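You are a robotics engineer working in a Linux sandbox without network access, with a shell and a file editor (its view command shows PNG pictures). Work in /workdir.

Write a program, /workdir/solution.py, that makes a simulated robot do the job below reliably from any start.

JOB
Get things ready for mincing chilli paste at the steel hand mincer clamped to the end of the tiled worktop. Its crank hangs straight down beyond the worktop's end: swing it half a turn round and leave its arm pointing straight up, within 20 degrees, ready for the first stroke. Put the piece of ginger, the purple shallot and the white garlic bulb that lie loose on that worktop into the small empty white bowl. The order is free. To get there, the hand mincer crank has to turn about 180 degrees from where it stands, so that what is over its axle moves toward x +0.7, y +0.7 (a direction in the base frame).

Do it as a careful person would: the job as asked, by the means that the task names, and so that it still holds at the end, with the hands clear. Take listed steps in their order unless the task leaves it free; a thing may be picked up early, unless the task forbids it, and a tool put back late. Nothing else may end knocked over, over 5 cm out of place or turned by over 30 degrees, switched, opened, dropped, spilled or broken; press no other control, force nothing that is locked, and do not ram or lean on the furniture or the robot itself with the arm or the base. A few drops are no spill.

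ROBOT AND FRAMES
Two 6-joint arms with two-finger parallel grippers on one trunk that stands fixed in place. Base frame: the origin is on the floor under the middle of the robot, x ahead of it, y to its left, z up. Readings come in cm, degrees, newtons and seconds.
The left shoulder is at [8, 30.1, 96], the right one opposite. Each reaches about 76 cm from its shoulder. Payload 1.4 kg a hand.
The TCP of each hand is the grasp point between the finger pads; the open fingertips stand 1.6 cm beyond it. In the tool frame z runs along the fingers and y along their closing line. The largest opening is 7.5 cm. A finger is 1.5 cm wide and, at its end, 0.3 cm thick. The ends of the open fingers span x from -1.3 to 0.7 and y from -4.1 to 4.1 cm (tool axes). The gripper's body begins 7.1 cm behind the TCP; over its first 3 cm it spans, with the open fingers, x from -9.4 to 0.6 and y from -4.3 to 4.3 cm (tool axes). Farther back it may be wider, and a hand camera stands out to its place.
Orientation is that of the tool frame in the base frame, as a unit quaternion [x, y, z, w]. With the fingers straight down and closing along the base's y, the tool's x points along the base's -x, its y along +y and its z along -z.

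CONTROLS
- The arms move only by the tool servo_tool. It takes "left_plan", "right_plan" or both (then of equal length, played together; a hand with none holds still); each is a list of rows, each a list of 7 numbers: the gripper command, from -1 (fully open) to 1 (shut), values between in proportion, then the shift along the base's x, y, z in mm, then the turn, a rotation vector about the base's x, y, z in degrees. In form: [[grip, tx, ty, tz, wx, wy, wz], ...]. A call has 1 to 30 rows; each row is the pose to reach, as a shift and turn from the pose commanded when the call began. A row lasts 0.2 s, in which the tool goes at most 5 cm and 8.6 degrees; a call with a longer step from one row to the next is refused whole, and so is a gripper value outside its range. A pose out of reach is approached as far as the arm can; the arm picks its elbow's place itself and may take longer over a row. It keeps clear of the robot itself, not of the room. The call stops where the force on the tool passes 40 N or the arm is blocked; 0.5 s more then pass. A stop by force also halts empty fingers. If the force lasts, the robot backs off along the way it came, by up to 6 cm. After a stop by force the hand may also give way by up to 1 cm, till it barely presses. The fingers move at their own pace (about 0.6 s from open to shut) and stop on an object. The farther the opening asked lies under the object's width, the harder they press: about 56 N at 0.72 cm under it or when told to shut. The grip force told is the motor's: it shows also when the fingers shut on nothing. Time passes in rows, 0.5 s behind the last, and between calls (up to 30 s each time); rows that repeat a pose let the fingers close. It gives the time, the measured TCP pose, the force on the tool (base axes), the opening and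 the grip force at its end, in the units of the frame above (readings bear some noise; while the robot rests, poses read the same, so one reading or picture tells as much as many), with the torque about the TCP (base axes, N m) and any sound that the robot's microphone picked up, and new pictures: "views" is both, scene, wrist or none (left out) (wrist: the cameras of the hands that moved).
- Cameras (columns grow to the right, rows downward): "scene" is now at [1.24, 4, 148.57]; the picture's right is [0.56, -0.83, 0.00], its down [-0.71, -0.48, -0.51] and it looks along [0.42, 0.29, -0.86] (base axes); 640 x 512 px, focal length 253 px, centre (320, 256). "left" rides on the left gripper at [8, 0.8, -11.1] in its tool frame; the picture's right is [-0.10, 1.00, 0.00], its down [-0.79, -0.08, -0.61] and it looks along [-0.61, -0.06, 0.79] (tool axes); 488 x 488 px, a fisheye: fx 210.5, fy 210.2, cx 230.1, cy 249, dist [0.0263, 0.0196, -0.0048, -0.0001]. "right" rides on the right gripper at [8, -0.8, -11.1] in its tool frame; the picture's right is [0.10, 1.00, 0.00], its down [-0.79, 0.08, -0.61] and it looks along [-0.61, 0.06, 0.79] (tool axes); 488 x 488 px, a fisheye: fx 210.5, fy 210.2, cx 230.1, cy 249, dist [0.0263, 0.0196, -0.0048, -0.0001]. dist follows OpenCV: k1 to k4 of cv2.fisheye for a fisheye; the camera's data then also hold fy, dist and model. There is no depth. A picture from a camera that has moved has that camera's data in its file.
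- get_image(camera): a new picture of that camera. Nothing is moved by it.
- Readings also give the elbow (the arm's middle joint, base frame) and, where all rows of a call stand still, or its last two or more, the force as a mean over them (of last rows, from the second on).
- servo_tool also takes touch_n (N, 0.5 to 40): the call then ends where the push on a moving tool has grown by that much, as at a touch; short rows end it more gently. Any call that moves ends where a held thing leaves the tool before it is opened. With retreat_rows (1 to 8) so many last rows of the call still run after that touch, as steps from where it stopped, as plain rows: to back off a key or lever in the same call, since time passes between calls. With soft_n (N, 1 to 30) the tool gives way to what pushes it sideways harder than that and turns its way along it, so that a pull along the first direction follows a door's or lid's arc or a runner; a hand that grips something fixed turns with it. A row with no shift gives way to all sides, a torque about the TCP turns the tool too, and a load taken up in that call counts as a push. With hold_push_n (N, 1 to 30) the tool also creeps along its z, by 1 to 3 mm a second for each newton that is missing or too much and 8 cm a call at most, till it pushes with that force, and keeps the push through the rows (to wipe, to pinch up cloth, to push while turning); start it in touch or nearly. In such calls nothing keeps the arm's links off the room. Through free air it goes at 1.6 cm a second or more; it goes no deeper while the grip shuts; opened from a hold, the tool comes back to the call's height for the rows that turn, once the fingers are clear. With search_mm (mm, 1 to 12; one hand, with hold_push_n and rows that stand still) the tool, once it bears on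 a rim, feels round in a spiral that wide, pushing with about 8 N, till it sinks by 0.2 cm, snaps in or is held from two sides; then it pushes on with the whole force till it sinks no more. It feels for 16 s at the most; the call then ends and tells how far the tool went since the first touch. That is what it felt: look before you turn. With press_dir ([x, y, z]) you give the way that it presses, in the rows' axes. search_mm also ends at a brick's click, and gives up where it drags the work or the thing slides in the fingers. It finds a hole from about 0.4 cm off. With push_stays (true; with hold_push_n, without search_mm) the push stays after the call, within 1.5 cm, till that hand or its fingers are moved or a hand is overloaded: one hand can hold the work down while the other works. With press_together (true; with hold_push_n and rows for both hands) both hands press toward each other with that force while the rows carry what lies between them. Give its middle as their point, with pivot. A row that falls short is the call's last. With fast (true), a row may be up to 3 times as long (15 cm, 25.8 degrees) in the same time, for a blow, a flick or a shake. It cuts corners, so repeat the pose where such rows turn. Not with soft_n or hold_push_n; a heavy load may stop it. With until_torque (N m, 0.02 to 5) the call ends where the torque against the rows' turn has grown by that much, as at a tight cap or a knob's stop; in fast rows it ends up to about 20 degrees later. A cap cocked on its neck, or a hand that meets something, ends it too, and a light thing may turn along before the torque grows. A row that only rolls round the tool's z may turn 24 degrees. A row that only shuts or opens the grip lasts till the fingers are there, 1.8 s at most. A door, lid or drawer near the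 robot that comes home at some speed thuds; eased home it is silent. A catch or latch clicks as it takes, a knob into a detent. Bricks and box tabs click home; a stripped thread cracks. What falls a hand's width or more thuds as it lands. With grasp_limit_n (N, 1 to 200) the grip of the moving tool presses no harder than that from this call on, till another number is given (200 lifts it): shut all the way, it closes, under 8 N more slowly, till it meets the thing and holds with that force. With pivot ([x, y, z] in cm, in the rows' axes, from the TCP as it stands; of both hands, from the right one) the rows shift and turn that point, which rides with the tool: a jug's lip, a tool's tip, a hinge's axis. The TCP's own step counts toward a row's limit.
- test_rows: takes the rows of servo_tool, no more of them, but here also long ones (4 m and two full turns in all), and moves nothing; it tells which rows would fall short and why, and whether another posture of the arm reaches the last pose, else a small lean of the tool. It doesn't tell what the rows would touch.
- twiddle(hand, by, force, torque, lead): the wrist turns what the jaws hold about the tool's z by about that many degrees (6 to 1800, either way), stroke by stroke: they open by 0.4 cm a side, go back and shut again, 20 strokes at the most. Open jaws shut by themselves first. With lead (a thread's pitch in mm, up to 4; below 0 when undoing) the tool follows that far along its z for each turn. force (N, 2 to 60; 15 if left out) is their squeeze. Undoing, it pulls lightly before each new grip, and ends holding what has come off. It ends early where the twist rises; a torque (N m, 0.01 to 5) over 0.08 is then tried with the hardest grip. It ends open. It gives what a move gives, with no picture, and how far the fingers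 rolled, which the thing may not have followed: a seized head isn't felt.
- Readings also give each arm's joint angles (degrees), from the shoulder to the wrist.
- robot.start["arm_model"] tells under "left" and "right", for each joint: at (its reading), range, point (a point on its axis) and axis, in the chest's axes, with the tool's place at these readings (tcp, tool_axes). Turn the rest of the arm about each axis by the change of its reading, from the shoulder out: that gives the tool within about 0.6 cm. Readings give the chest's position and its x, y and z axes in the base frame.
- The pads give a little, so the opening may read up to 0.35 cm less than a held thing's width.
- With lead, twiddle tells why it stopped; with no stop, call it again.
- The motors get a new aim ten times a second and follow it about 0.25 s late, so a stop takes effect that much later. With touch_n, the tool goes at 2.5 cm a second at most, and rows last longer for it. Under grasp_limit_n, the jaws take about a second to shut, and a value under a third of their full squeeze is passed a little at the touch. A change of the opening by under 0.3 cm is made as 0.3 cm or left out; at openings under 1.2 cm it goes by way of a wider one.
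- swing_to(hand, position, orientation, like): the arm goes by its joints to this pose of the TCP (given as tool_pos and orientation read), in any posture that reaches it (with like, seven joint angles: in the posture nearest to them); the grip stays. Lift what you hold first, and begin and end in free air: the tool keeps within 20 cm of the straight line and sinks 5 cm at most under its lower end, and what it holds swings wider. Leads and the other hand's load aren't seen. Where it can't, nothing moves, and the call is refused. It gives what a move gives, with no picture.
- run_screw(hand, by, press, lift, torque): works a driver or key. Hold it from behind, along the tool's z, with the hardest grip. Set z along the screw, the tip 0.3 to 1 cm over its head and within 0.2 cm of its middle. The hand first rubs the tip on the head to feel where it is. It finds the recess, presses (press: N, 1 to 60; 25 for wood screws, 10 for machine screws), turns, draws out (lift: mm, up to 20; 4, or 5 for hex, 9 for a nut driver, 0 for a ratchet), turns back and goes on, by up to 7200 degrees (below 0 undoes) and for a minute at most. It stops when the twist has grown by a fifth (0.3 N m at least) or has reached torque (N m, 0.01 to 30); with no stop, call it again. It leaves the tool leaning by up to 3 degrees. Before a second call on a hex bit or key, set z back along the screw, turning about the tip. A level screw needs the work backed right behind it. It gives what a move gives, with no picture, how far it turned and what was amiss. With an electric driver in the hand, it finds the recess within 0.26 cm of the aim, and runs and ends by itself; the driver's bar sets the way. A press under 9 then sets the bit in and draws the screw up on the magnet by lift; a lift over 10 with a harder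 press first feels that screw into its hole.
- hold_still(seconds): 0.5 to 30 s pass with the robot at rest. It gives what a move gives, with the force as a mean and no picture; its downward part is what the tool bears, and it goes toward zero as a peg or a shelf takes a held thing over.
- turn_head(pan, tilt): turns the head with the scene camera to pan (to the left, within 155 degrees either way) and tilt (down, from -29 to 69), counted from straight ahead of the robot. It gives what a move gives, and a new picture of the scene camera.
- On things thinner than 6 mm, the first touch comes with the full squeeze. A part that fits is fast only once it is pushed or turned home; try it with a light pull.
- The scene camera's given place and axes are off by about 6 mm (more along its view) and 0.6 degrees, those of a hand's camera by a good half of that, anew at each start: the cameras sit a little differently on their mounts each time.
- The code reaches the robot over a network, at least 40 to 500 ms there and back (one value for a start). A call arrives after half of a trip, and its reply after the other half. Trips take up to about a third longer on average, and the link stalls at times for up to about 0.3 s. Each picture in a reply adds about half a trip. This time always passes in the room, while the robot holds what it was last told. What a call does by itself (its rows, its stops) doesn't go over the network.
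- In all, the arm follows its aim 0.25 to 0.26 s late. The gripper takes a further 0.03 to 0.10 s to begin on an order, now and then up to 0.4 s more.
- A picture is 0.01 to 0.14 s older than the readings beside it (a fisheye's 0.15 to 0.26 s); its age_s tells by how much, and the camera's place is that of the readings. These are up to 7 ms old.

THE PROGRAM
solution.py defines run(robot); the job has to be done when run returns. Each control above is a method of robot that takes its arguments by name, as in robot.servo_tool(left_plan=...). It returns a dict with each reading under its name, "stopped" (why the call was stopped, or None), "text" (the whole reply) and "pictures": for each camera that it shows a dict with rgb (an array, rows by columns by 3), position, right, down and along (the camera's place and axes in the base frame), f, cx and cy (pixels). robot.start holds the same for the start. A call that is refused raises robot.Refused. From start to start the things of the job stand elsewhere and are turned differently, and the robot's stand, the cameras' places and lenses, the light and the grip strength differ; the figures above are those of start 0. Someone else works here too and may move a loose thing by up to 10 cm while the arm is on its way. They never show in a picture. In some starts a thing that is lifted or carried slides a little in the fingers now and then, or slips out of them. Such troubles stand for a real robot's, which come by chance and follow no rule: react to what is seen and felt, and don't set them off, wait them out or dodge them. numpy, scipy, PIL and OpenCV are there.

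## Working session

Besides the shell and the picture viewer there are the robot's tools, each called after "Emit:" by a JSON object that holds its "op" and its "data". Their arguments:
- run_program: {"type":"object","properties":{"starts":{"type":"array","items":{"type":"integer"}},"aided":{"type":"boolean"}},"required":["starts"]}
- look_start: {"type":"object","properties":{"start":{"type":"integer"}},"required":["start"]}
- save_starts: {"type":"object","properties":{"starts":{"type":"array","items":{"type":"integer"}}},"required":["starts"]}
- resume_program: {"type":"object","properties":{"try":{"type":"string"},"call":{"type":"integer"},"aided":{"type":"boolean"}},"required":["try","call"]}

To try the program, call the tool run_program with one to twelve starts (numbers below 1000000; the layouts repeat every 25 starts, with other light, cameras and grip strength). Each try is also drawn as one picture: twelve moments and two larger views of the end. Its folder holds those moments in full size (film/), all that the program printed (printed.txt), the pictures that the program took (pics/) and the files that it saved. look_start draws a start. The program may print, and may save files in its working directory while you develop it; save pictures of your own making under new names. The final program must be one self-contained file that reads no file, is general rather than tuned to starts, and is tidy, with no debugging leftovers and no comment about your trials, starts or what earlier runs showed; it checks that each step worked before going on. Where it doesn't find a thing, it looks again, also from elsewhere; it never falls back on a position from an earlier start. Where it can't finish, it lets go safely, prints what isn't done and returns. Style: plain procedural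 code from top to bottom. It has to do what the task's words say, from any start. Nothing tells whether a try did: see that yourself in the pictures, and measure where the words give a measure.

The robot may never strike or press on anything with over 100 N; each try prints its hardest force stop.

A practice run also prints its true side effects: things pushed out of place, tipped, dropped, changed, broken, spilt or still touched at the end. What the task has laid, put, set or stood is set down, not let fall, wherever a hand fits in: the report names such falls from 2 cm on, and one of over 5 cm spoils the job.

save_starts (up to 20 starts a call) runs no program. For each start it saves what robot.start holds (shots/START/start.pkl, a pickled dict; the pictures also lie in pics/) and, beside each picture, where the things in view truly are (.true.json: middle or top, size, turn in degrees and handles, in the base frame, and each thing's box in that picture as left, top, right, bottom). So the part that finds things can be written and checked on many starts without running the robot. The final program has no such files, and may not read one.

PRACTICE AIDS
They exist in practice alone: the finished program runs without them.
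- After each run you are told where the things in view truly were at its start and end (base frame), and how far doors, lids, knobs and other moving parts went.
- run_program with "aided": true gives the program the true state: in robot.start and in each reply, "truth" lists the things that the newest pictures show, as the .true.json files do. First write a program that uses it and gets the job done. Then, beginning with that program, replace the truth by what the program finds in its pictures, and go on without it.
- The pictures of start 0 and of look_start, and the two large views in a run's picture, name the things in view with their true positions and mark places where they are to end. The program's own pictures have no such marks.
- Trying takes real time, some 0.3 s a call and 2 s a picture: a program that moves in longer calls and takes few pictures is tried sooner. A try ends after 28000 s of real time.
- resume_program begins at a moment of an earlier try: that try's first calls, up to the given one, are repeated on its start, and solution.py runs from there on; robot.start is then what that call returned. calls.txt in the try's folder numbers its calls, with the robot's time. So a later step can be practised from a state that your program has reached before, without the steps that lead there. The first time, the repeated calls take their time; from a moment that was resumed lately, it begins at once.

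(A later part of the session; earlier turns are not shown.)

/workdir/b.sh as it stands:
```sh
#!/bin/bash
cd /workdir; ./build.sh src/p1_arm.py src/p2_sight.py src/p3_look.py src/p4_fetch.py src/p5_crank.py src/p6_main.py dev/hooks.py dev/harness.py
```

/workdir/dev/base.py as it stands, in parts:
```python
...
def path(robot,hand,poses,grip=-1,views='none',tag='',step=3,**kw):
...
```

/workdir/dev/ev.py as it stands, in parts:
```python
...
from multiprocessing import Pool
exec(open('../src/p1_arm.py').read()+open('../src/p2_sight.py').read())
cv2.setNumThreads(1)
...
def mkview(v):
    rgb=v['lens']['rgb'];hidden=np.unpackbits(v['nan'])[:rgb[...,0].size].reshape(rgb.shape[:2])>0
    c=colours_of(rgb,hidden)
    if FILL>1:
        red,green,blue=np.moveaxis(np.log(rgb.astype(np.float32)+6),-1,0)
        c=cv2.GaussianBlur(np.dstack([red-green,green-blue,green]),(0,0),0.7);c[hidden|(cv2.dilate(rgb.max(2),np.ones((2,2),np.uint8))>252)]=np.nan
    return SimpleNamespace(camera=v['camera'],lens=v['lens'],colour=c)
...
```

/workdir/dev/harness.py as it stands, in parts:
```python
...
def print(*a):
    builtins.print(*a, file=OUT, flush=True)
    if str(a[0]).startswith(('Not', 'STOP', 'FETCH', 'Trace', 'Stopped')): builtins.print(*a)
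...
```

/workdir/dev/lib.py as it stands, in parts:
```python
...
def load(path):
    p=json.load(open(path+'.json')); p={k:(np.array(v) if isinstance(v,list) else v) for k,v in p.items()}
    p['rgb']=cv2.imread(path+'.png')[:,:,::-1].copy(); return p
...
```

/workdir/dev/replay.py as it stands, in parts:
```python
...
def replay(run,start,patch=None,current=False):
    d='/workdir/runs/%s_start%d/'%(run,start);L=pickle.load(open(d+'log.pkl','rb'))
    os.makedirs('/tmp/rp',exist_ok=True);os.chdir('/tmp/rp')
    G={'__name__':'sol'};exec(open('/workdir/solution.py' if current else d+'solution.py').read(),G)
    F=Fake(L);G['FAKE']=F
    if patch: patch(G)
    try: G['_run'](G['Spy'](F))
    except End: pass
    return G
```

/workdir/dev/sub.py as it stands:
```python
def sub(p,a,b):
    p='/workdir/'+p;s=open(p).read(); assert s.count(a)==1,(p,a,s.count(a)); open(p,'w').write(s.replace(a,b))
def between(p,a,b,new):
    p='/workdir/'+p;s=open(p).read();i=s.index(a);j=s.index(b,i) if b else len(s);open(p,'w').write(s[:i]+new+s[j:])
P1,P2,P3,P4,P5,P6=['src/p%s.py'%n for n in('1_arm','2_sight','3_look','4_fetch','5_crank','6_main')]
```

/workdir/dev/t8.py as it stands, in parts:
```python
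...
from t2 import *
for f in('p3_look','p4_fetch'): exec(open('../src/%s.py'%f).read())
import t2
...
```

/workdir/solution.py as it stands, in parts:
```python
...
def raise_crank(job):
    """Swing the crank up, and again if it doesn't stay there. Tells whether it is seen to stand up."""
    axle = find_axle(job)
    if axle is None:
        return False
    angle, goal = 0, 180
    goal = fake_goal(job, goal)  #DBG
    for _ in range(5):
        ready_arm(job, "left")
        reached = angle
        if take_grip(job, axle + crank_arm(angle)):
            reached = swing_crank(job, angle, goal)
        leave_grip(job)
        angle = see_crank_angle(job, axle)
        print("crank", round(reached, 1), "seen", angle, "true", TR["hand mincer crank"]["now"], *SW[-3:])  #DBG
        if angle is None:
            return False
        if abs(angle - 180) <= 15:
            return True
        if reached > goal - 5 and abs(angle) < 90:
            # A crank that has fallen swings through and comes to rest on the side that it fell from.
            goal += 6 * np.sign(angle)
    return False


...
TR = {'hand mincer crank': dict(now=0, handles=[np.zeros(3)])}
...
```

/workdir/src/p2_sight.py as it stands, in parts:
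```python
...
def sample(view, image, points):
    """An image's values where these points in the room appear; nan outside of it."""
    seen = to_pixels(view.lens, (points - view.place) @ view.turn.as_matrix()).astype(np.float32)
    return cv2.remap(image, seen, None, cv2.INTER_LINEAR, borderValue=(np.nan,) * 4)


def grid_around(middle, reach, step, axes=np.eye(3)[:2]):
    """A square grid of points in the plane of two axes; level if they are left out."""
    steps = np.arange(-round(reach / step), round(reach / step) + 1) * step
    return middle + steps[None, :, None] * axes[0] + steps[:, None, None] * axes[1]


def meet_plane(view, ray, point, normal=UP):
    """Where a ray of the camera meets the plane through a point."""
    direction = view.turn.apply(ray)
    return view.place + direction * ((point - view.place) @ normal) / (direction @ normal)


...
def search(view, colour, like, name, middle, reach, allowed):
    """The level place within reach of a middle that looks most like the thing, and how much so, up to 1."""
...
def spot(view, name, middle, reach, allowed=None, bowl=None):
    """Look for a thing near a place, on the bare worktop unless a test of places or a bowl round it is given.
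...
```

```bash
cd /workdir; for s in 100 101 102 103 104 105 106 107; do echo == $s; grep -E "^crank|  grip|CAUGHT|^survey" runs/024_start$s/dbg.txt | cut -c1-130; done; grep -v stock runs/024_start101/dbg.txt | cut -c1-150 | head -40
```

```text
== 100
survey 50.5 ['bowl', 'plate', 'ginger', 'garlic', 'shallot'] {}
survey 193.5 ['bowl', 'plate'] {'ginger': True, 'garlic': True, 'shallot': True}
  grip 18 True (0.94, 0.0) [79.97 -2.29 77.5 ]
  grip 13 True (0.8, 0.0) [79.23 -2.3  77.91]
  grip 7 True (0.67, 0.0) [79.57 -2.25 77.83]
crank 179.5 seen 178 true 0 169(0):5.1/78.7 176(0):5.6/78.7 180(0):5.8/78.7
== 101
survey 45.5 ['bowl', 'plate', 'ginger', 'garlic', 'shallot'] {}
survey 205.8 ['bowl', 'plate'] {'ginger': True, 'garlic': True, 'shallot': True}
  grip 18 True (0.95, 0.0) [79.79 -7.41 77.3 ]
  grip 13 True (0.86, 0.0) [78.36 -7.44 78.08]
  grip 7 True (0.66, 0.0) [79.04 -7.44 77.92]
crank 179.6 seen 184 true 0 165(0):4.3/78.6 172(0):4.6/78.6 180(0):4.9/78.6
== 102
survey 42.4 ['bowl', 'plate', 'ginger', 'garlic', 'shallot'] {}
survey 173.9 ['bowl', 'plate'] {'ginger': True, 'garlic': True, 'shallot': True}
  grip 18 True (1.29, 0.0) [79.03 -0.04 77.57]
  grip 13 True (0.78, 0.0) [78.53  0.1  77.77]
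  grip 7 True (0.69, 0.0) [78.45  0.09 77.75]
crank 179.4 seen 171 true 0 167(0):5.1/77.4 174(0):5.2/77.4 179(0):5.6/77.4
== 103
survey 46.1 ['bowl', 'plate', 'ginger', 'garlic', 'shallot'] {}
survey 174.9 ['bowl', 'plate'] {'ginger': True, 'garlic': True, 'shallot': True}
  grip 18 True (0.93, 0.0) [80.02 -1.6  77.57]
  grip 13 True (0.79, 0.0) [79.37 -1.66 77.96]
  grip 7 True (0.68, 0.0) [79.74 -1.61 77.84]
crank 179.7 seen 176 true 0 167(0):5.1/79.2 174(0):5.6/79.2 180(0):6.0/79.3
== 104
survey 41.2 ['bowl', 'plate', 'ginger', 'garlic', 'shallot'] {}
survey 168.4 ['bowl', 'plate'] {'ginger': True, 'garlic': True, 'shallot': True}
  grip 18 True (0.95, 0.07) [78.32 -6.21 78.11]
  grip 13 True (0.68, 0.0) [78.42 -5.94 77.97]
  grip 7 True (0.68, 0.0) [78.21 -5.97 78.02]
crank 179.4 seen 177 true 0 166(0):4.7/77.2 174(0):5.0/77.2 179(0):5.1/77.2
== 105
survey 53.7 ['bowl', 'plate', 'ginger', 'garlic', 'shallot'] {}
survey 220.3 ['bowl', 'plate'] {'ginger': True, 'garlic': True, 'shallot': True}
  grip 18 False (0.88, 0.12) [80.42 -4.57 77.4 ]
  grip 13 True (0.62, 0.0) [78.66 -1.7  77.41]
  grip 7 True (0.61, 0.0) [78.58 -1.79 77.42]
crank 179.9 seen 171 true 0 170(0):4.6/77.3 178(0):4.8/77.2 180(0):5.2/77.2
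== 106
survey 48.0 ['bowl', 'plate', 'ginger', 'garlic', 'shallot'] {}
survey 183.3 ['bowl', 'plate'] {'ginger': True, 'garlic': True, 'shallot': True}
  grip 18 True (0.94, 0.0) [77.56 -6.57 78.19]
  grip 13 True (0.64, 0.0) [77.92 -6.22 77.86]
  grip 7 True (0.69, 0.0) [77.56 -6.3  78.02]
crank 179.0 seen 178 true 0 163(0):4.3/76.3 171(0):4.4/76.3 179(0):4.3/76.3
== 107
survey 53.5 ['bowl', 'plate', 'ginger', 'garlic', 'shallot'] {}
survey 219.6 ['bowl', 'plate'] {'ginger': True, 'garlic': True, 'shallot': True}
  grip 18 True (0.9, 0.0) [79.63 -7.86 77.04]
  grip 13 True (0.83, 0.0) [78.8  -7.93 77.55]
  grip 7 True (0.67, 0.0) [79.17 -7.89 77.44]
crank 179.0 seen 179 true 0 164(0):4.7/78.6 171(0):5.0/78.7 179(0):5.4/78.7
survey 45.5 ['bowl', 'plate', 'ginger', 'garlic', 'shallot'] {}
  plan ginger left 0.0 2.2 room 2.9 depth 0.72 fall 1.5 [-14.  56.  74.  51.   0. -84.] [-24.  67.  53.  25.   2. -67.]
  plan ginger right 5.6 -0.8 room 1.1 depth 0.98 fall 0.6 [ 44.  72.  47.  24.  -9. -12.] [ 29.  67.  56.  16.   0. -10.]
  near ginger 2.7 shift [ 0.08 -0.05  0.  ] off [-0.1  -0.23  3.33] landmark [-0.05 -0.05  0.03]
  near ginger 0 shift [0.06 0.1  0.  ] off [-0.02 -0.08 -0.13] landmark [-0.06 -0.14  0.04]
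  release 5.1 fall 2.4 [ 0.    0.   -0.29]
    bowl ginger 0.63977885 (0.71, 0.02) [ 0.45 -0.17 -2.75]
  plan garlic left 0.0 5.7 room 2.1 depth 0.70 fall 0.3 [-28.  62.  61.  57.   0. -76.] [-28.  60.  65.  13.  -0. -10.]
  plan garlic right 0.2 5.3 room 1.7 depth 0.73 fall 0.7 [ 33.  66.  54.  58.  -8. 105.] [29. 60. 64. 14.  0. 10.]
  near garlic 3.7 shift [ 0.04 -0.06  0.  ] off [ 0.2  -0.09  4.46] landmark [ 0.21 -0.15 -0.16]
  near garlic 0 shift [-0.04 -0.04  0.  ] off [0.13 0.11 0.13] landmark [ 0.16 -0.11 -0.16]
  release 5.1 fall 0.5 [-1.8   0.   -0.38]
    bowl ginger 0.8608135 (0.56, 0.0) [ 1.83  0.35 -2.75]
    bowl garlic 0.8634344 (28, 1.99) [-2.08  0.19 -2.35]
  plan shallot left 0.4 4.8 room 1.8 depth 0.74 fall 1.1 [ -17.   64.   60.   52.   16. -101.] [-32.  67.  51.  20.  -2.   8.]
  plan shallot right 2.4 3.1 room 1.5 depth 0.95 fall 0.8 [43. 67. 55. 28. 25. 37.] [ 27.  67.  51.  25. -20. -44.]
  near shallot 3.1 shift [0.03 0.07 0.  ] off [0.16 0.17 3.63] landmark [-0.07  0.15 -0.07]
  near shallot 0 shift [0.02 0.03 0.  ] off [0.15 0.07 0.28] landmark [-0.05  0.12 -0.09]
  release 5.1 fall 0.4 [ 0.   -1.8  -0.73]
    bowl ginger 0.8099544 (0.63, 0.0) [ 1.5   0.79 -2.75]
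    bowl garlic 0.7987616 (41, 1.59) [-1.96 -0.14 -2.35]
    bowl shallot 0.8183212 (43, 1.43) [-0.92 -3.99 -2.65]
survey 205.8 ['bowl', 'plate'] {'ginger': True, 'garlic': True, 'shallot': True}
  grip 18 True (0.95, 0.0) [79.79 -7.41 77.3 ]
  grip 13 True (0.86, 0.0) [78.36 -7.44 78.08]
  grip 7 True (0.66, 0.0) [79.04 -7.44 77.92]
crank 179.6 seen 184 true 0 165(0):4.3/78.6 172(0):4.6/78.6 180(0):4.9/78.6
```

```bash
cd /workdir; python3 - <<'E'
import glob,re,pickle,numpy as np,collections
np.set_printoptions(suppress=True,linewidth=200,precision=2)
rows=[]
for d in sorted(glob.glob('runs/01[78]_*')+glob.glob('runs/02[012]_*')):
    t=open(d+'/dbg.txt').read();m=re.search(r'^crank (\S+) seen (\S+) true (\S+) (.*)',t,re.M)
    sw=np.array([[float(x) for x in re.split(r'[():/]+',w)] for w in m.group(4).split()])
    g=re.findall(r'grip 7 .*\[(.*)\]',t)[0].split()
    rows.append([float(m.group(3))-float(m.group(1)),sw[-1,3]-sw[0,3],sw[:,3].min()-sw[0,3],sw[:,2].max(),sw[-1,2],float(m.group(2))-float(m.group(3)),float(g[2])])
    print(d[5:],np.array(rows[-1]))
R=np.array(rows);print(R.mean(0),R.std(0));print(np.corrcoef(R.T)[0])
C=collections.Counter()
for d in glob.glob('runs/02[0124]_*'):
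    for e in pickle.load(open(d+'/log.pkl','rb')):
        for l in e['r'].get('text','').split('\n'): C[re.sub(r'-?[\d.]+','#',l)[:110]]+=1
for k,v in C.most_common(): print(v,k)
E
```

```text
Traceback (most recent call last):
  File "<stdin>", line 5, in <module>
FileNotFoundError: [Errno 2] No such file or directory: 'runs/017_start0/dbg.txt'
```

```bash
cd /workdir; python3 - <<'E'
import glob,re,pickle,numpy as np,collections,os
np.set_printoptions(suppress=True,linewidth=200,precision=2)
rows=[]
for d in sorted(glob.glob('runs/01[78]_*')+glob.glob('runs/02[012]_*')):
    t=open(d+('/dbg.txt' if os.path.exists(d+'/dbg.txt') else '/printed.txt')).read();m=re.search(r'^crank (\S+) seen (\S+) true (\S+) (.*)',t,re.M)
    if not m or not m.group(4): continue
    sw=np.array([[float(x) for x in re.split(r'[():/]+',w)] for w in m.group(4).split()])
    g=re.findall(r'grip 7 .*\[(.*)\]',t)[0].split()
    rows.append([float(m.group(3))-float(m.group(1)),sw[-1,3]-sw[0,3],sw[:,3].min()-sw[0,3],sw[:,2].max(),sw[-1,2],float(m.group(2))-float(m.group(3)),float(g[2])])
    print(d[5:],np.array(rows[-1]))
R=np.array(rows);print(R.mean(0),R.std(0));print(np.corrcoef(R.T)[0])
C=collections.Counter()
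for d in glob.glob('runs/02[0124]_*'):
    for e in pickle.load(open(d+'/log.pkl','rb')):
        for l in e['r'].get('text','').split('\n'): C[re.sub(r'-?[\d.]+','#',l)[:110]]+=1
for k,v in C.most_common(): print(v,k)
E
```

```text
017_start0 [-1.7  -0.9  -0.9   6.5   5.8  -0.2   0.36]
017_start6 [-3.   -1.   -1.1   6.2   4.6   1.2   0.37]
018_start1 [-2.2  -1.   -1.1   6.5   4.6   1.8  -0.03]
018_start2 [-5.6 -1.2 -1.2  5.6  5.6 -1.3  0.3]
018_start3 [ 1.2  -0.6  -1.    6.8   6.1   0.2   0.51]
018_start4 [-3.  -0.9 -0.9  6.4  4.9 -0.1  0.5]
018_start5 [-3.4  -1.   -1.1   7.    7.    0.1   0.19]
018_start7 [ 0.3   1.5  -0.1  14.    2.9   4.3  -0.21]
020_start10 [-1.6  -0.7  -0.8   6.6   5.8   0.4   0.41]
020_start11 [-0.5  -0.7  -0.8   6.9   6.2   0.2   0.67]
020_start12 [-5.   -0.5  -0.5   8.8   4.5  -1.6   0.03]
020_start13 [-0.5  -0.7  -0.8   6.9   6.4   0.6   0.53]
020_start14 [-1.9  -0.9  -0.9   5.8   5.4  -0.5   0.35]
020_start7 [-2.7  -0.6  -0.6   5.6   4.9   2.1  -0.13]
020_start8 [-4.2  -0.7  -0.7   5.5   5.1   2.6   0.36]
020_start9 [-1.1 -1.  -1.2  6.4  6.4 -7.   0.5]
021_start15 [-4.3  -1.2  -1.2   5.2   4.8   1.2   0.24]
021_start16 [-3.7  -1.3  -1.3   5.7   5.3   3.    0.59]
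021_start17 [-1.6  -0.6  -0.7   7.    6.   -2.9   0.46]
021_start18 [-2.9  -0.7  -0.7   6.2   6.1  -0.6   0.34]
021_start19 [-0.8  -0.7  -0.9   6.9   6.1  -0.9   0.61]
021_start20 [-5.1  -1.3  -1.3   5.5   4.7   2.3   0.47]
022_start21 [-4.2  -1.2  -1.2   5.9   5.9   5.9   0.18]
022_start22 [ 0.5  -0.7  -0.9   6.2   5.8   8.4   0.91]
022_start23 [ 5.8   0.2  -0.9   8.4   6.8   0.7   1.51]
022_start24 [-1.7  -0.6  -0.8   6.9   5.5   2.6   0.26]
022_start41 [-3.2  -1.3  -1.3   5.6   5.6   0.6   0.49]
022_start57 [ 0.5   0.2  -0.5   7.    6.1   0.7   0.02]
[-1.99 -0.72 -0.91  6.71  5.53  0.85  0.39] [2.33 0.56 0.28 1.62 0.84 2.72 0.33]
[1.   0.61 0.33 0.42 0.35 0.02 0.53]
3924 clock: #
3924 left_tool_pos: [#, #, #]
3924 left_orientation: [#, #, #, #]
3924 left_contact_force: [#, #, #]
3924 left_torque: [#, #, #]
3924 left_finger_gap: #
3924 left_grasp_force: #
3924 left_joint angles: [#, #, #, #, #, #, #]
3924 left_elbow: [#, #, #]
3924 right_tool_pos: [#, #, #]
3924 right_orientation: [#, #, #, #]
3924 right_contact_force: [#, #, #]
3924 right_torque: [#, #, #]
3924 right_finger_gap: #
3924 right_grasp_force: #
3924 right_joint angles: [#, #, #, #, #, #, #]
3924 right_elbow: [#, #, #]
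3924 chest position: [#, #, #]
3924 chest axes: [[#, #, #], [#, #, #], [#, #, #]]
3924 head pan, tilt: [#, #]
2750 left joints allow a turn about the tool's z of: [#, #]
1031 left_mean force: [#, #, #]
1031 right_mean force: [#, #, #]
1003 right joints allow a turn about the tool's z of: [#, #]
898 taken
111 stops so far: #, the hardest at # N
9 stopped in row # (left hand): the arm was blocked (hand on something outside); the commanded pose is now the m
1 stopped in row # (right hand): the force on the tool passed its limit at # N (the readings are from after the 
```

```bash
cd /workdir; python3 - <<'E'
import glob,re,pickle,numpy as np,collections,os
from scipy.spatial.transform import Rotation as Rot
np.set_printoptions(suppress=True,linewidth=200,precision=1)
for d in sorted(glob.glob('runs/01[78]_*')+glob.glob('runs/02[0124]_*')):
    L=pickle.load(open(d+'/log.pkl','rb'));out=[];cur=None
    for i,e in enumerate(L):
        kw=e['kw']
        if kw.get('grasp_limit_n',0)>10:
            h='left' if 'left_plan' in kw else 'right';cur=dict(h=h,g=[],P=[],n=None)
        if cur:
            h=cur['h']
            if h+'_plan' in kw and kw[h+'_plan'][0][0]<0.99:
                g=np.array(cur['g']);P=np.array(cur['P']).reshape(-1,3)
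                out.append('%.2f/%s'%(np.ptp(g),np.ptp(P,axis=0) if len(P) else ''));cur=None;continue
            if h+'_finger_gap' in e['r']: cur['g'].append(e['r'][h+'_finger_gap'])
            for t in e['r'].get('truth') or []:
                if t['name'] in('ginger','garlic','shallot'):
                    q=Rot.from_quat(e['r'][h+'_orientation']).inv().apply(np.array(t['centre'])-e['r'][h+'_tool_pos'])
                    if t['centre'][2]>81 and np.linalg.norm(q)<5: cur['P'].append(q)
    print(d[5:],*out)
E
```

```text
Traceback (most recent call last):
  File "<stdin>", line 18, in <module>
KeyError: 'left_orientation'
```

```bash
cd /workdir; cat > dev/slide.py <<'E'
import glob,re,pickle,numpy as np,collections,os,sys
from scipy.spatial.transform import Rotation as Rot
np.set_printoptions(suppress=True,linewidth=200,precision=1)
for d in sorted(sum([glob.glob('/workdir/runs/%s_*'%a) for a in sys.argv[1:]],[])):
    L=pickle.load(open(d+'/log.pkl','rb'));out=[];cur=None
    for i,e in enumerate(L):
        kw=e['kw']
        if 'left_orientation' in e['r']: R=e['r']
        if kw.get('grasp_limit_n',0)>10:
            h='left' if 'left_plan' in kw else 'right';cur=dict(h=h,g=[],P=[],n=None)
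        if cur:
            h=cur['h']
            if h+'_plan' in kw and kw[h+'_plan'][0][0]<0.99:
                g=np.array(cur['g']);P=np.array(cur['P']).reshape(-1,3)
                out.append('%.2f/%s'%(np.ptp(g),P[-1]-P[0] if len(P) else ''));cur=None;continue
            cur['g'].append(R[h+'_finger_gap'])
            for t in e['r'].get('truth') or []:
                if t['name'] in('ginger','garlic','shallot') and e['call']=='get_image':
                    q=Rot.from_quat(R[h+'_orientation']).inv().apply(np.array(t['centre'])-R[h+'_tool_pos'])
                    if t['centre'][2]>81 and np.linalg.norm(q)<5: cur['P'].append(q)
    print(d[14:],*out)
E
python3 dev/slide.py 017 018 020 021 022 024
```

```text
017_start0 0.00/[ 0.7 -0.  -0.4] 0.04/[ 0.5 -0.3 -0.6] 0.00/[-0.7 -0.3 -0.4]
017_start6 0.00/[ 0.7 -1.   0.4] 0.00/[ 0.2 -1.1 -0. ] 0.05/[0.3 0.8 0.4]
018_start1 0.00/[-0.1  0.  -0.6] 0.00/[ 0.4 -0.8 -0.6] 0.00/[-0.3 -0.5 -0.5]
018_start2 0.00/[-0.1  0.4 -0.1] 0.14/[ 0.1 -0.3 -0.3] 0.00/[ 1.2 -0.5  0.4]
018_start3 0.00/[-0.1  0.1 -0.5] 0.00/[-0.2 -0.3 -0.5] 0.00/[ 0.   0.  -0.6]
018_start4 0.00/[-0.3  0.3  0.5] 7.33/ 7.22/ 6.89/ 7.15/ 7.35/ 6.91/ 0.00/[ 0.1  0.1 -0.2] 0.00/[0.8 0.6 0.3]
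018_start5 0.00/[ 0.6  0.1 -0.1] 0.00/[ 0.1  0.7 -0.6] 0.00/[-0.4  0.3 -0. ]
018_start7 0.00/[ 0.8  0.3 -1.2] 0.00/[-0.2 -0.1 -0.1] 0.10/[-0.  -0.1 -0.5]
020_start10 0.00/[-0.9  0.3  0.4] 0.01/[-0.5 -2.3  0.1] 0.00/[ 1.1 -0.7  0.2]
020_start11 0.00/[0.  0.3 0.4] 0.02/[ 0.6 -0.  -0.2] 0.00/[ 0.6 -0.1  0.1]
020_start12 0.00/[0.4 1.8 0.6] 0.14/[-0.5 -0.3 -0. ] 0.01/[ 2.  -2.7  1.1]
020_start13 0.00/[ 0.5 -1.  -0. ] 0.00/[ 0.4 -0.7 -0.3] 0.00/[1.1 0.  0.2]
020_start14 0.00/[ 0.3  0.2 -0.1] 0.05/[-0.4 -0.3 -0.1] 0.00/[2.1 0.8 0.1] 0.02/[ 0.5 -1.8 -0.3]
020_start7 0.00/[ 0.9 -0.1 -0.8] 0.00/[ 0.9  0.  -0.8] 0.00/[ 0.9 -0.1 -0.8] 0.00/[-0.2  0.3 -0.2] 0.04/[ 0.1 -0.2 -0.4]
020_start8 0.00/[ 0.8 -0.3 -0.5] 0.00/[ 0.2  0.1 -0.1] 0.00/[0.4 0.5 0.3]
020_start9 0.00/[-0.7  0.4  0.7] 0.11/[-0.   1.1  0.2] 0.02/[ 1.7 -0.7  0.2]
021_start15 0.00/[-0.6  0.3  0.9] 0.00/[ 0.   0.1 -0.2] 0.00/[-0.2  0.5 -0.1]
021_start16 0.00/[-0.  -0.  -0.1] 0.00/[0.1 0.  0. ] 0.00/[-0.2 -0.4 -0.2]
021_start17 0.03/[ 0.8 -0.9  0.5] 0.08/[ 0.6 -0.   0.2] 0.00/[ 0.9 -0.9  0.4]
021_start18 0.00/[-0.4  0.2  0.1] 0.00/[-0.1  1.2 -0.2] 0.00/[ 1.  -0.5 -0. ]
021_start19 0.02/[0.  0.2 0.1] 0.04/[ 0.6 -0.2  0.1] 0.00/[ 0.7 -0.   0. ]
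021_start20 0.00/[ 0.9  0.1 -0.1] 0.01/[0.5 0.  0. ] 0.01/[ 0.7 -0.2  0.2]
022_start21 0.00/[-1.3  0.9 -0.7] 0.00/[ 0.2 -1.6  0.4] 0.00/[ 0.2 -1.5  0.1]
022_start22 0.00/[-0.   0.5  0.5] 0.00/[ 2.9 -0.3  0.1] 0.00/[3.1 0.7 0.3]
022_start23 0.00/[ 0.3  1.4 -0.2] 0.08/[-0.4 -2.5  0.2] 0.04/[0.2 1.1 0.1]
022_start24 0.00/[0.  0.1 0. ] 0.00/[0.3 0.1 0.1] 0.00/[-0.8 -0.4 -1. ]
022_start41 0.00/[ 0.2 -0.  -0.1] 0.00/[0.3 0.1 0. ] 0.00/[-0.5 -0.6 -0.3]
022_start57 0.00/[ 0.8  0.3 -1.1] 0.00/[-0.3  0.1 -0.2] 0.04/[ 0.   0.  -0.5]
024_start100 0.00/ 0.00/ 0.00/
024_start101 0.00/ 0.00/ 0.00/
024_start102 0.00/ 0.03/ 0.03/
024_start103 0.00/ 0.00/ 0.07/
024_start104 0.00/ 0.00/ 0.00/
024_start105 0.00/ 0.00/ 0.00/
024_start106 0.00/ 0.00/ 0.00/
024_start107 0.00/ 0.00/ 0.09/
```

```bash
cd /workdir; python3 - <<'E'
import sys;sys.path.insert(0,'dev')
from sub import *
sub(P6,'''    angle, goal = 0, 180
''','''    angle, goal = 0, 181
''')
E
cat > final.sh <<'E'
#!/bin/bash
cd /workdir; python3 - <<'P'
import re
s=''.join(open('src/%s.py'%n).read() for n in('p1_arm','p2_sight','p3_look','p4_fetch','p5_crank','p6_main'))
s=''.join(l for l in s.splitlines(True) if not l.rstrip().endswith('#DBG'))
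s=re.sub(r'\n{4,}','\n\n\n',s).rstrip()+'\n'
open('solution.py','w').write(s)
P
python3 -m py_compile solution.py && wc -l solution.py; grep -n -E "DBG|probe|fake_|TR\[|view\.(score|info)|open\(|job\.cost" solution.py
E
chmod +x final.sh; ./final.sh; python3 -m pyflakes solution.py 2>&1 | head; awk 'length>125{print FILENAME":"NR": "length}' solution.py; sed -n '/^# -* the job/,$p' solution.py
```

```text
1271 solution.py
python3.13: No module named pyflakes
solution.py:307: 127
solution.py:308: 126
solution.py:430: 129
solution.py:625: 126
solution.py:711: 128
solution.py:865: 126
# ---------------------------------------------------------------- the job

def begin(robot):
    """All that the program keeps while it works."""
    job = SimpleNamespace(robot=robot, reading=robot.start, arms={}, views=[], marks=[], things={}, in_bowl={},
                          clutter=None, errors={camera: np.zeros(12) for camera in ERROR_SPREAD})
    for hand in ARM_BASE:
        place, turn = told_camera(robot.start["pictures"][hand])
        to_tool = Rotation.from_quat(robot.start[hand + "_orientation"]).inv()
        job.arms[hand] = SimpleNamespace(
            aim=read_joints(job, hand), offsets=np.zeros(6), gap=FULL_GAP, load=None, calibrated=False,
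            mount=to_tool.apply(place - robot.start[hand + "_tool_pos"]), mount_turn=to_tool * turn,
            brightest=0, tips=[], failed={name: [] for name in LOOSE})
    return job


def take_stock(job, view, found):
    """Search a view for what hasn't been found yet: the dishes first, then the things on the worktop and in the bowl."""
    for name in [name for name in ("bowl", "plate", *LOOSE) if name not in found]:
        if name in LOOSE and "bowl" not in found:
            return
        outside = spot_anywhere(job, view, name)
        inside = spot_in_bowl(job, view, name) if name in LOOSE else None
        if inside is not None and (outside is None or inside.score > outside.score + 0.1):
            note_in_bowl(job, name, inside.place, inside.axis, seen=True)
            found.add(name)
        elif outside is not None:
            note_sight(job, view, name, outside)
            job.in_bowl.pop(name, None)
            found.add(name)


def worktop_views(job):
    """Views of the worktop, one after another: the head's with the arms out of its way, then those of each hand."""
    for hand in job.arms:
        park(job, hand)
    for pan, tilt in HEAD_AIMS:
        yield head_view(job, pan, tilt)
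    for hand in job.arms:
        ready_arm(job, hand)
        for view in survey_views(job, hand, job.things["bowl"].place if "bowl" in job.things else WITHIN_REACH[0]):
            follow_things(job, view)
            yield view


def survey(job):
    """Find the bowl and the loose things anew, from one view after another till all of them are found."""
    found, overview = {name for name, content in job.in_bowl.items() if content.seen}, None
    for view in worktop_views(job):
        overview = overview or view
        calibrate(job)
        take_stock(job, view, found)
        job.things = {name: thing for name, thing in job.things.items() if name in found}
        if found >= {"bowl", *LOOSE}:
            break
    map_clutter(job, overview)


def fill_bowl(job):
    """Fetch the loose things, those that have given trouble last, till a fresh look shows none on the worktop."""
    survey(job)
    for hand in reversed(job.arms):
        ready_arm(job, hand)
    for _ in range(8):
        left_out = [name for name in LOOSE if name in job.things]
        if not left_out or "bowl" not in job.things:
            return
        for name in sorted(left_out, key=lambda name: sum(len(arm.failed[name]) for arm in job.arms.values())):
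            if not fetch(job, name):
                break
        survey(job)


def raise_crank(job):
    """Swing the crank up, and again if it doesn't stay there. Tells whether it is seen to stand up."""
    axle = find_axle(job)
    if axle is None:
        return False
    angle, goal = 0, 181
    for _ in range(5):
        ready_arm(job, "left")
        reached = angle
        if take_grip(job, axle + crank_arm(angle)):
            reached = swing_crank(job, angle, goal)
        leave_grip(job)
        angle = see_crank_angle(job, axle)
        if angle is None:
            return False
        if abs(angle - 180) <= 15:
            return True
        if reached > goal - 5 and abs(angle) < 90:
            # A crank that has fallen swings through and comes to rest on the side that it fell from.
            goal += 6 * np.sign(angle)
    return False


def run(robot):
    job = begin(robot)
    fill_bowl(job)
    crank_up = raise_crank(job)
    park(job, "left")
    for name in LOOSE:
        if name not in job.in_bowl or not job.in_bowl[name].seen:
            print(f"Not done: the {name} is not seen in the bowl.")
    if not crank_up:
        print("Not done: the crank is not seen to point up.")
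```

```bash
cd /workdir/dev; cat > t12.py <<'E'
import sys;sys.argv=['','garlic']
exec(open('ev.py').read().split("NAMES=sys")[0])
V,rec=pickle.load(open('/tmp/sp/020_10.pkl','rb'));out=[]
for r in rec:
    v=V[r['v']]
    if r['name']=='garlic' and r['mode']=='free' and v['i'] in (146,161,223):
        w=mkview(v);w.place,w.turn=r['place'],r['turn'];sg=spot(w,'garlic',r['middle'],r['reach'])
        B=spot(w,'bowl',np.r_[r['middle'][:2],79.45],r['reach'])
        print(v['i'],sg.place,v['TR']['garlic']['centre'],v['TR']['sauce bowl']['centre'],None if B is None else (B.place,np.linalg.norm(meet_plane(w,sg.ray,B.place)-B.place)))
        im=np.nan_to_num(sample(w,w.lens['rgb'].astype(np.float32),grid_around(sg.place,15,0.1))).astype(np.uint8);cv2.circle(im,(150,150),21,(255,0,0));out.append(im)
cv2.imwrite('/tmp/a.png',np.hstack(out)[...,::-1])
E
python3 -W ignore t12.py
```

```text
146 [70.49897493 -6.14673191 75.6       ] [65.7, 1.3, 77.3] [66.9, -1.0, 76.7] (array([66.21323921, -1.34103385, 79.45      ]), np.float64(4.495164392899383))
161 [70.50275088 -6.2186007  75.6       ] [65.7, 1.3, 77.3] [66.9, -1.0, 76.7] (array([66.21463295, -1.2835561 , 79.45      ]), np.float64(4.620971367320359))
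223 [70.69431153 -6.13367986 75.6       ] [65.7, 1.3, 77.3] [66.9, -1.0, 76.7] (array([66.36768236, -1.3352772 , 79.45      ]), np.float64(4.499374704967457))
```

View /tmp/a.png

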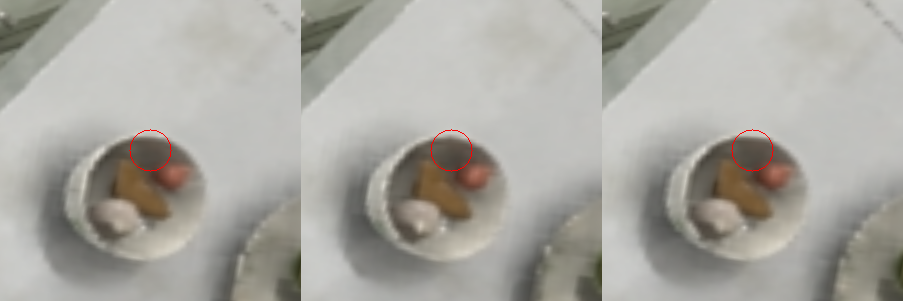

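```bash
cd /workdir; awk 'length>120{print NR": "$0}' solution.py; python3 - <<'E'
import ast,re
src=open('/workdir/solution.py').read();t=ast.parse(src)
names=[n.name for n in t.body if isinstance(n,ast.FunctionDef)]+[x.id for n in t.body if isinstance(n,ast.Assign) for tg in n.targets for x in ast.walk(tg) if isinstance(x,ast.Name)]
print('unused',[n for n in names if len(re.findall(r'\b%s\b'%n,src))<2])
for f in t.body:
    if isinstance(f,ast.FunctionDef):
        st={x.id for x in ast.walk(f) if isinstance(x,ast.Name) and isinstance(x.ctx,ast.Store)}|{a.arg for a in f.args.args}
        ld={x.id for x in ast.walk(f) if isinstance(x,ast.Name) and isinstance(x.ctx,ast.Load)}
        if st-ld-{'_'}: print(f.name,st-ld)
        if not ast.get_docstring(f): print('nodoc',f.name)
E
```

```text
99:         rows = np.c_[np.full(len(part), grip), 10 * (places - origin), (turns * origin_turn.inv()).as_rotvec(degrees=True)]
121:     """Take up what the soft joints fall short of a true pose, aiming at most so far past it. Tells whether it is near."""
307:         around = patch[max(rows.min() - 24, 0):max(rows.min() - 8, 1), max(columns[end].min() - 12, 0):columns[end].max() + 12]
308:         if bright > 1.6 * dark and rows.min() > 12 and np.ptp(columns[end]) < 32 and around.min() > 0.4 * dark + 0.6 * bright:
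430:             return np.r_[(np.linalg.norm(edges - circle[:2], axis=1) - circle[2]) / noise, 2 * (circle[2] - kind.radius) / slack]
521:         sights = [(k, mark, sight.ray, sight.doubt) for k, view in enumerate(views) for mark, sight in view.sights.items()]
625:     return bowl is not None and np.linalg.norm(meet_plane(view, ray, bowl.place) - bowl.place) < KINDS["bowl"].radius + margin
711:         travel(job, hand, np.r_[base[:2] + reach * toward, WORKTOP + height], hand_turn(heading, lean, roll * np.sign(base[1])))
790:     heading, lean, side = box_points(along + headings, [-24, -16, -8, 0, 8, 16, 24, 31, 38], [-15, -10, -5, 0, 5, 10, 15]).T
865:     return SimpleNamespace(cost=cost[best], place=places[best], turn=turns[best], above=above[best], fall=(rise - rest)[best])
957:     balls = [(middle if axis is None else middle + at * kind.length * axis, size * kind.radius) for at, size in stations]
1183:     """Search a view for what hasn't been found yet: the dishes first, then the things on the worktop and in the bowl."""
unused []
nodoc unit
nodoc box_points
nodoc head_view
nodoc held_grip
nodoc run
```

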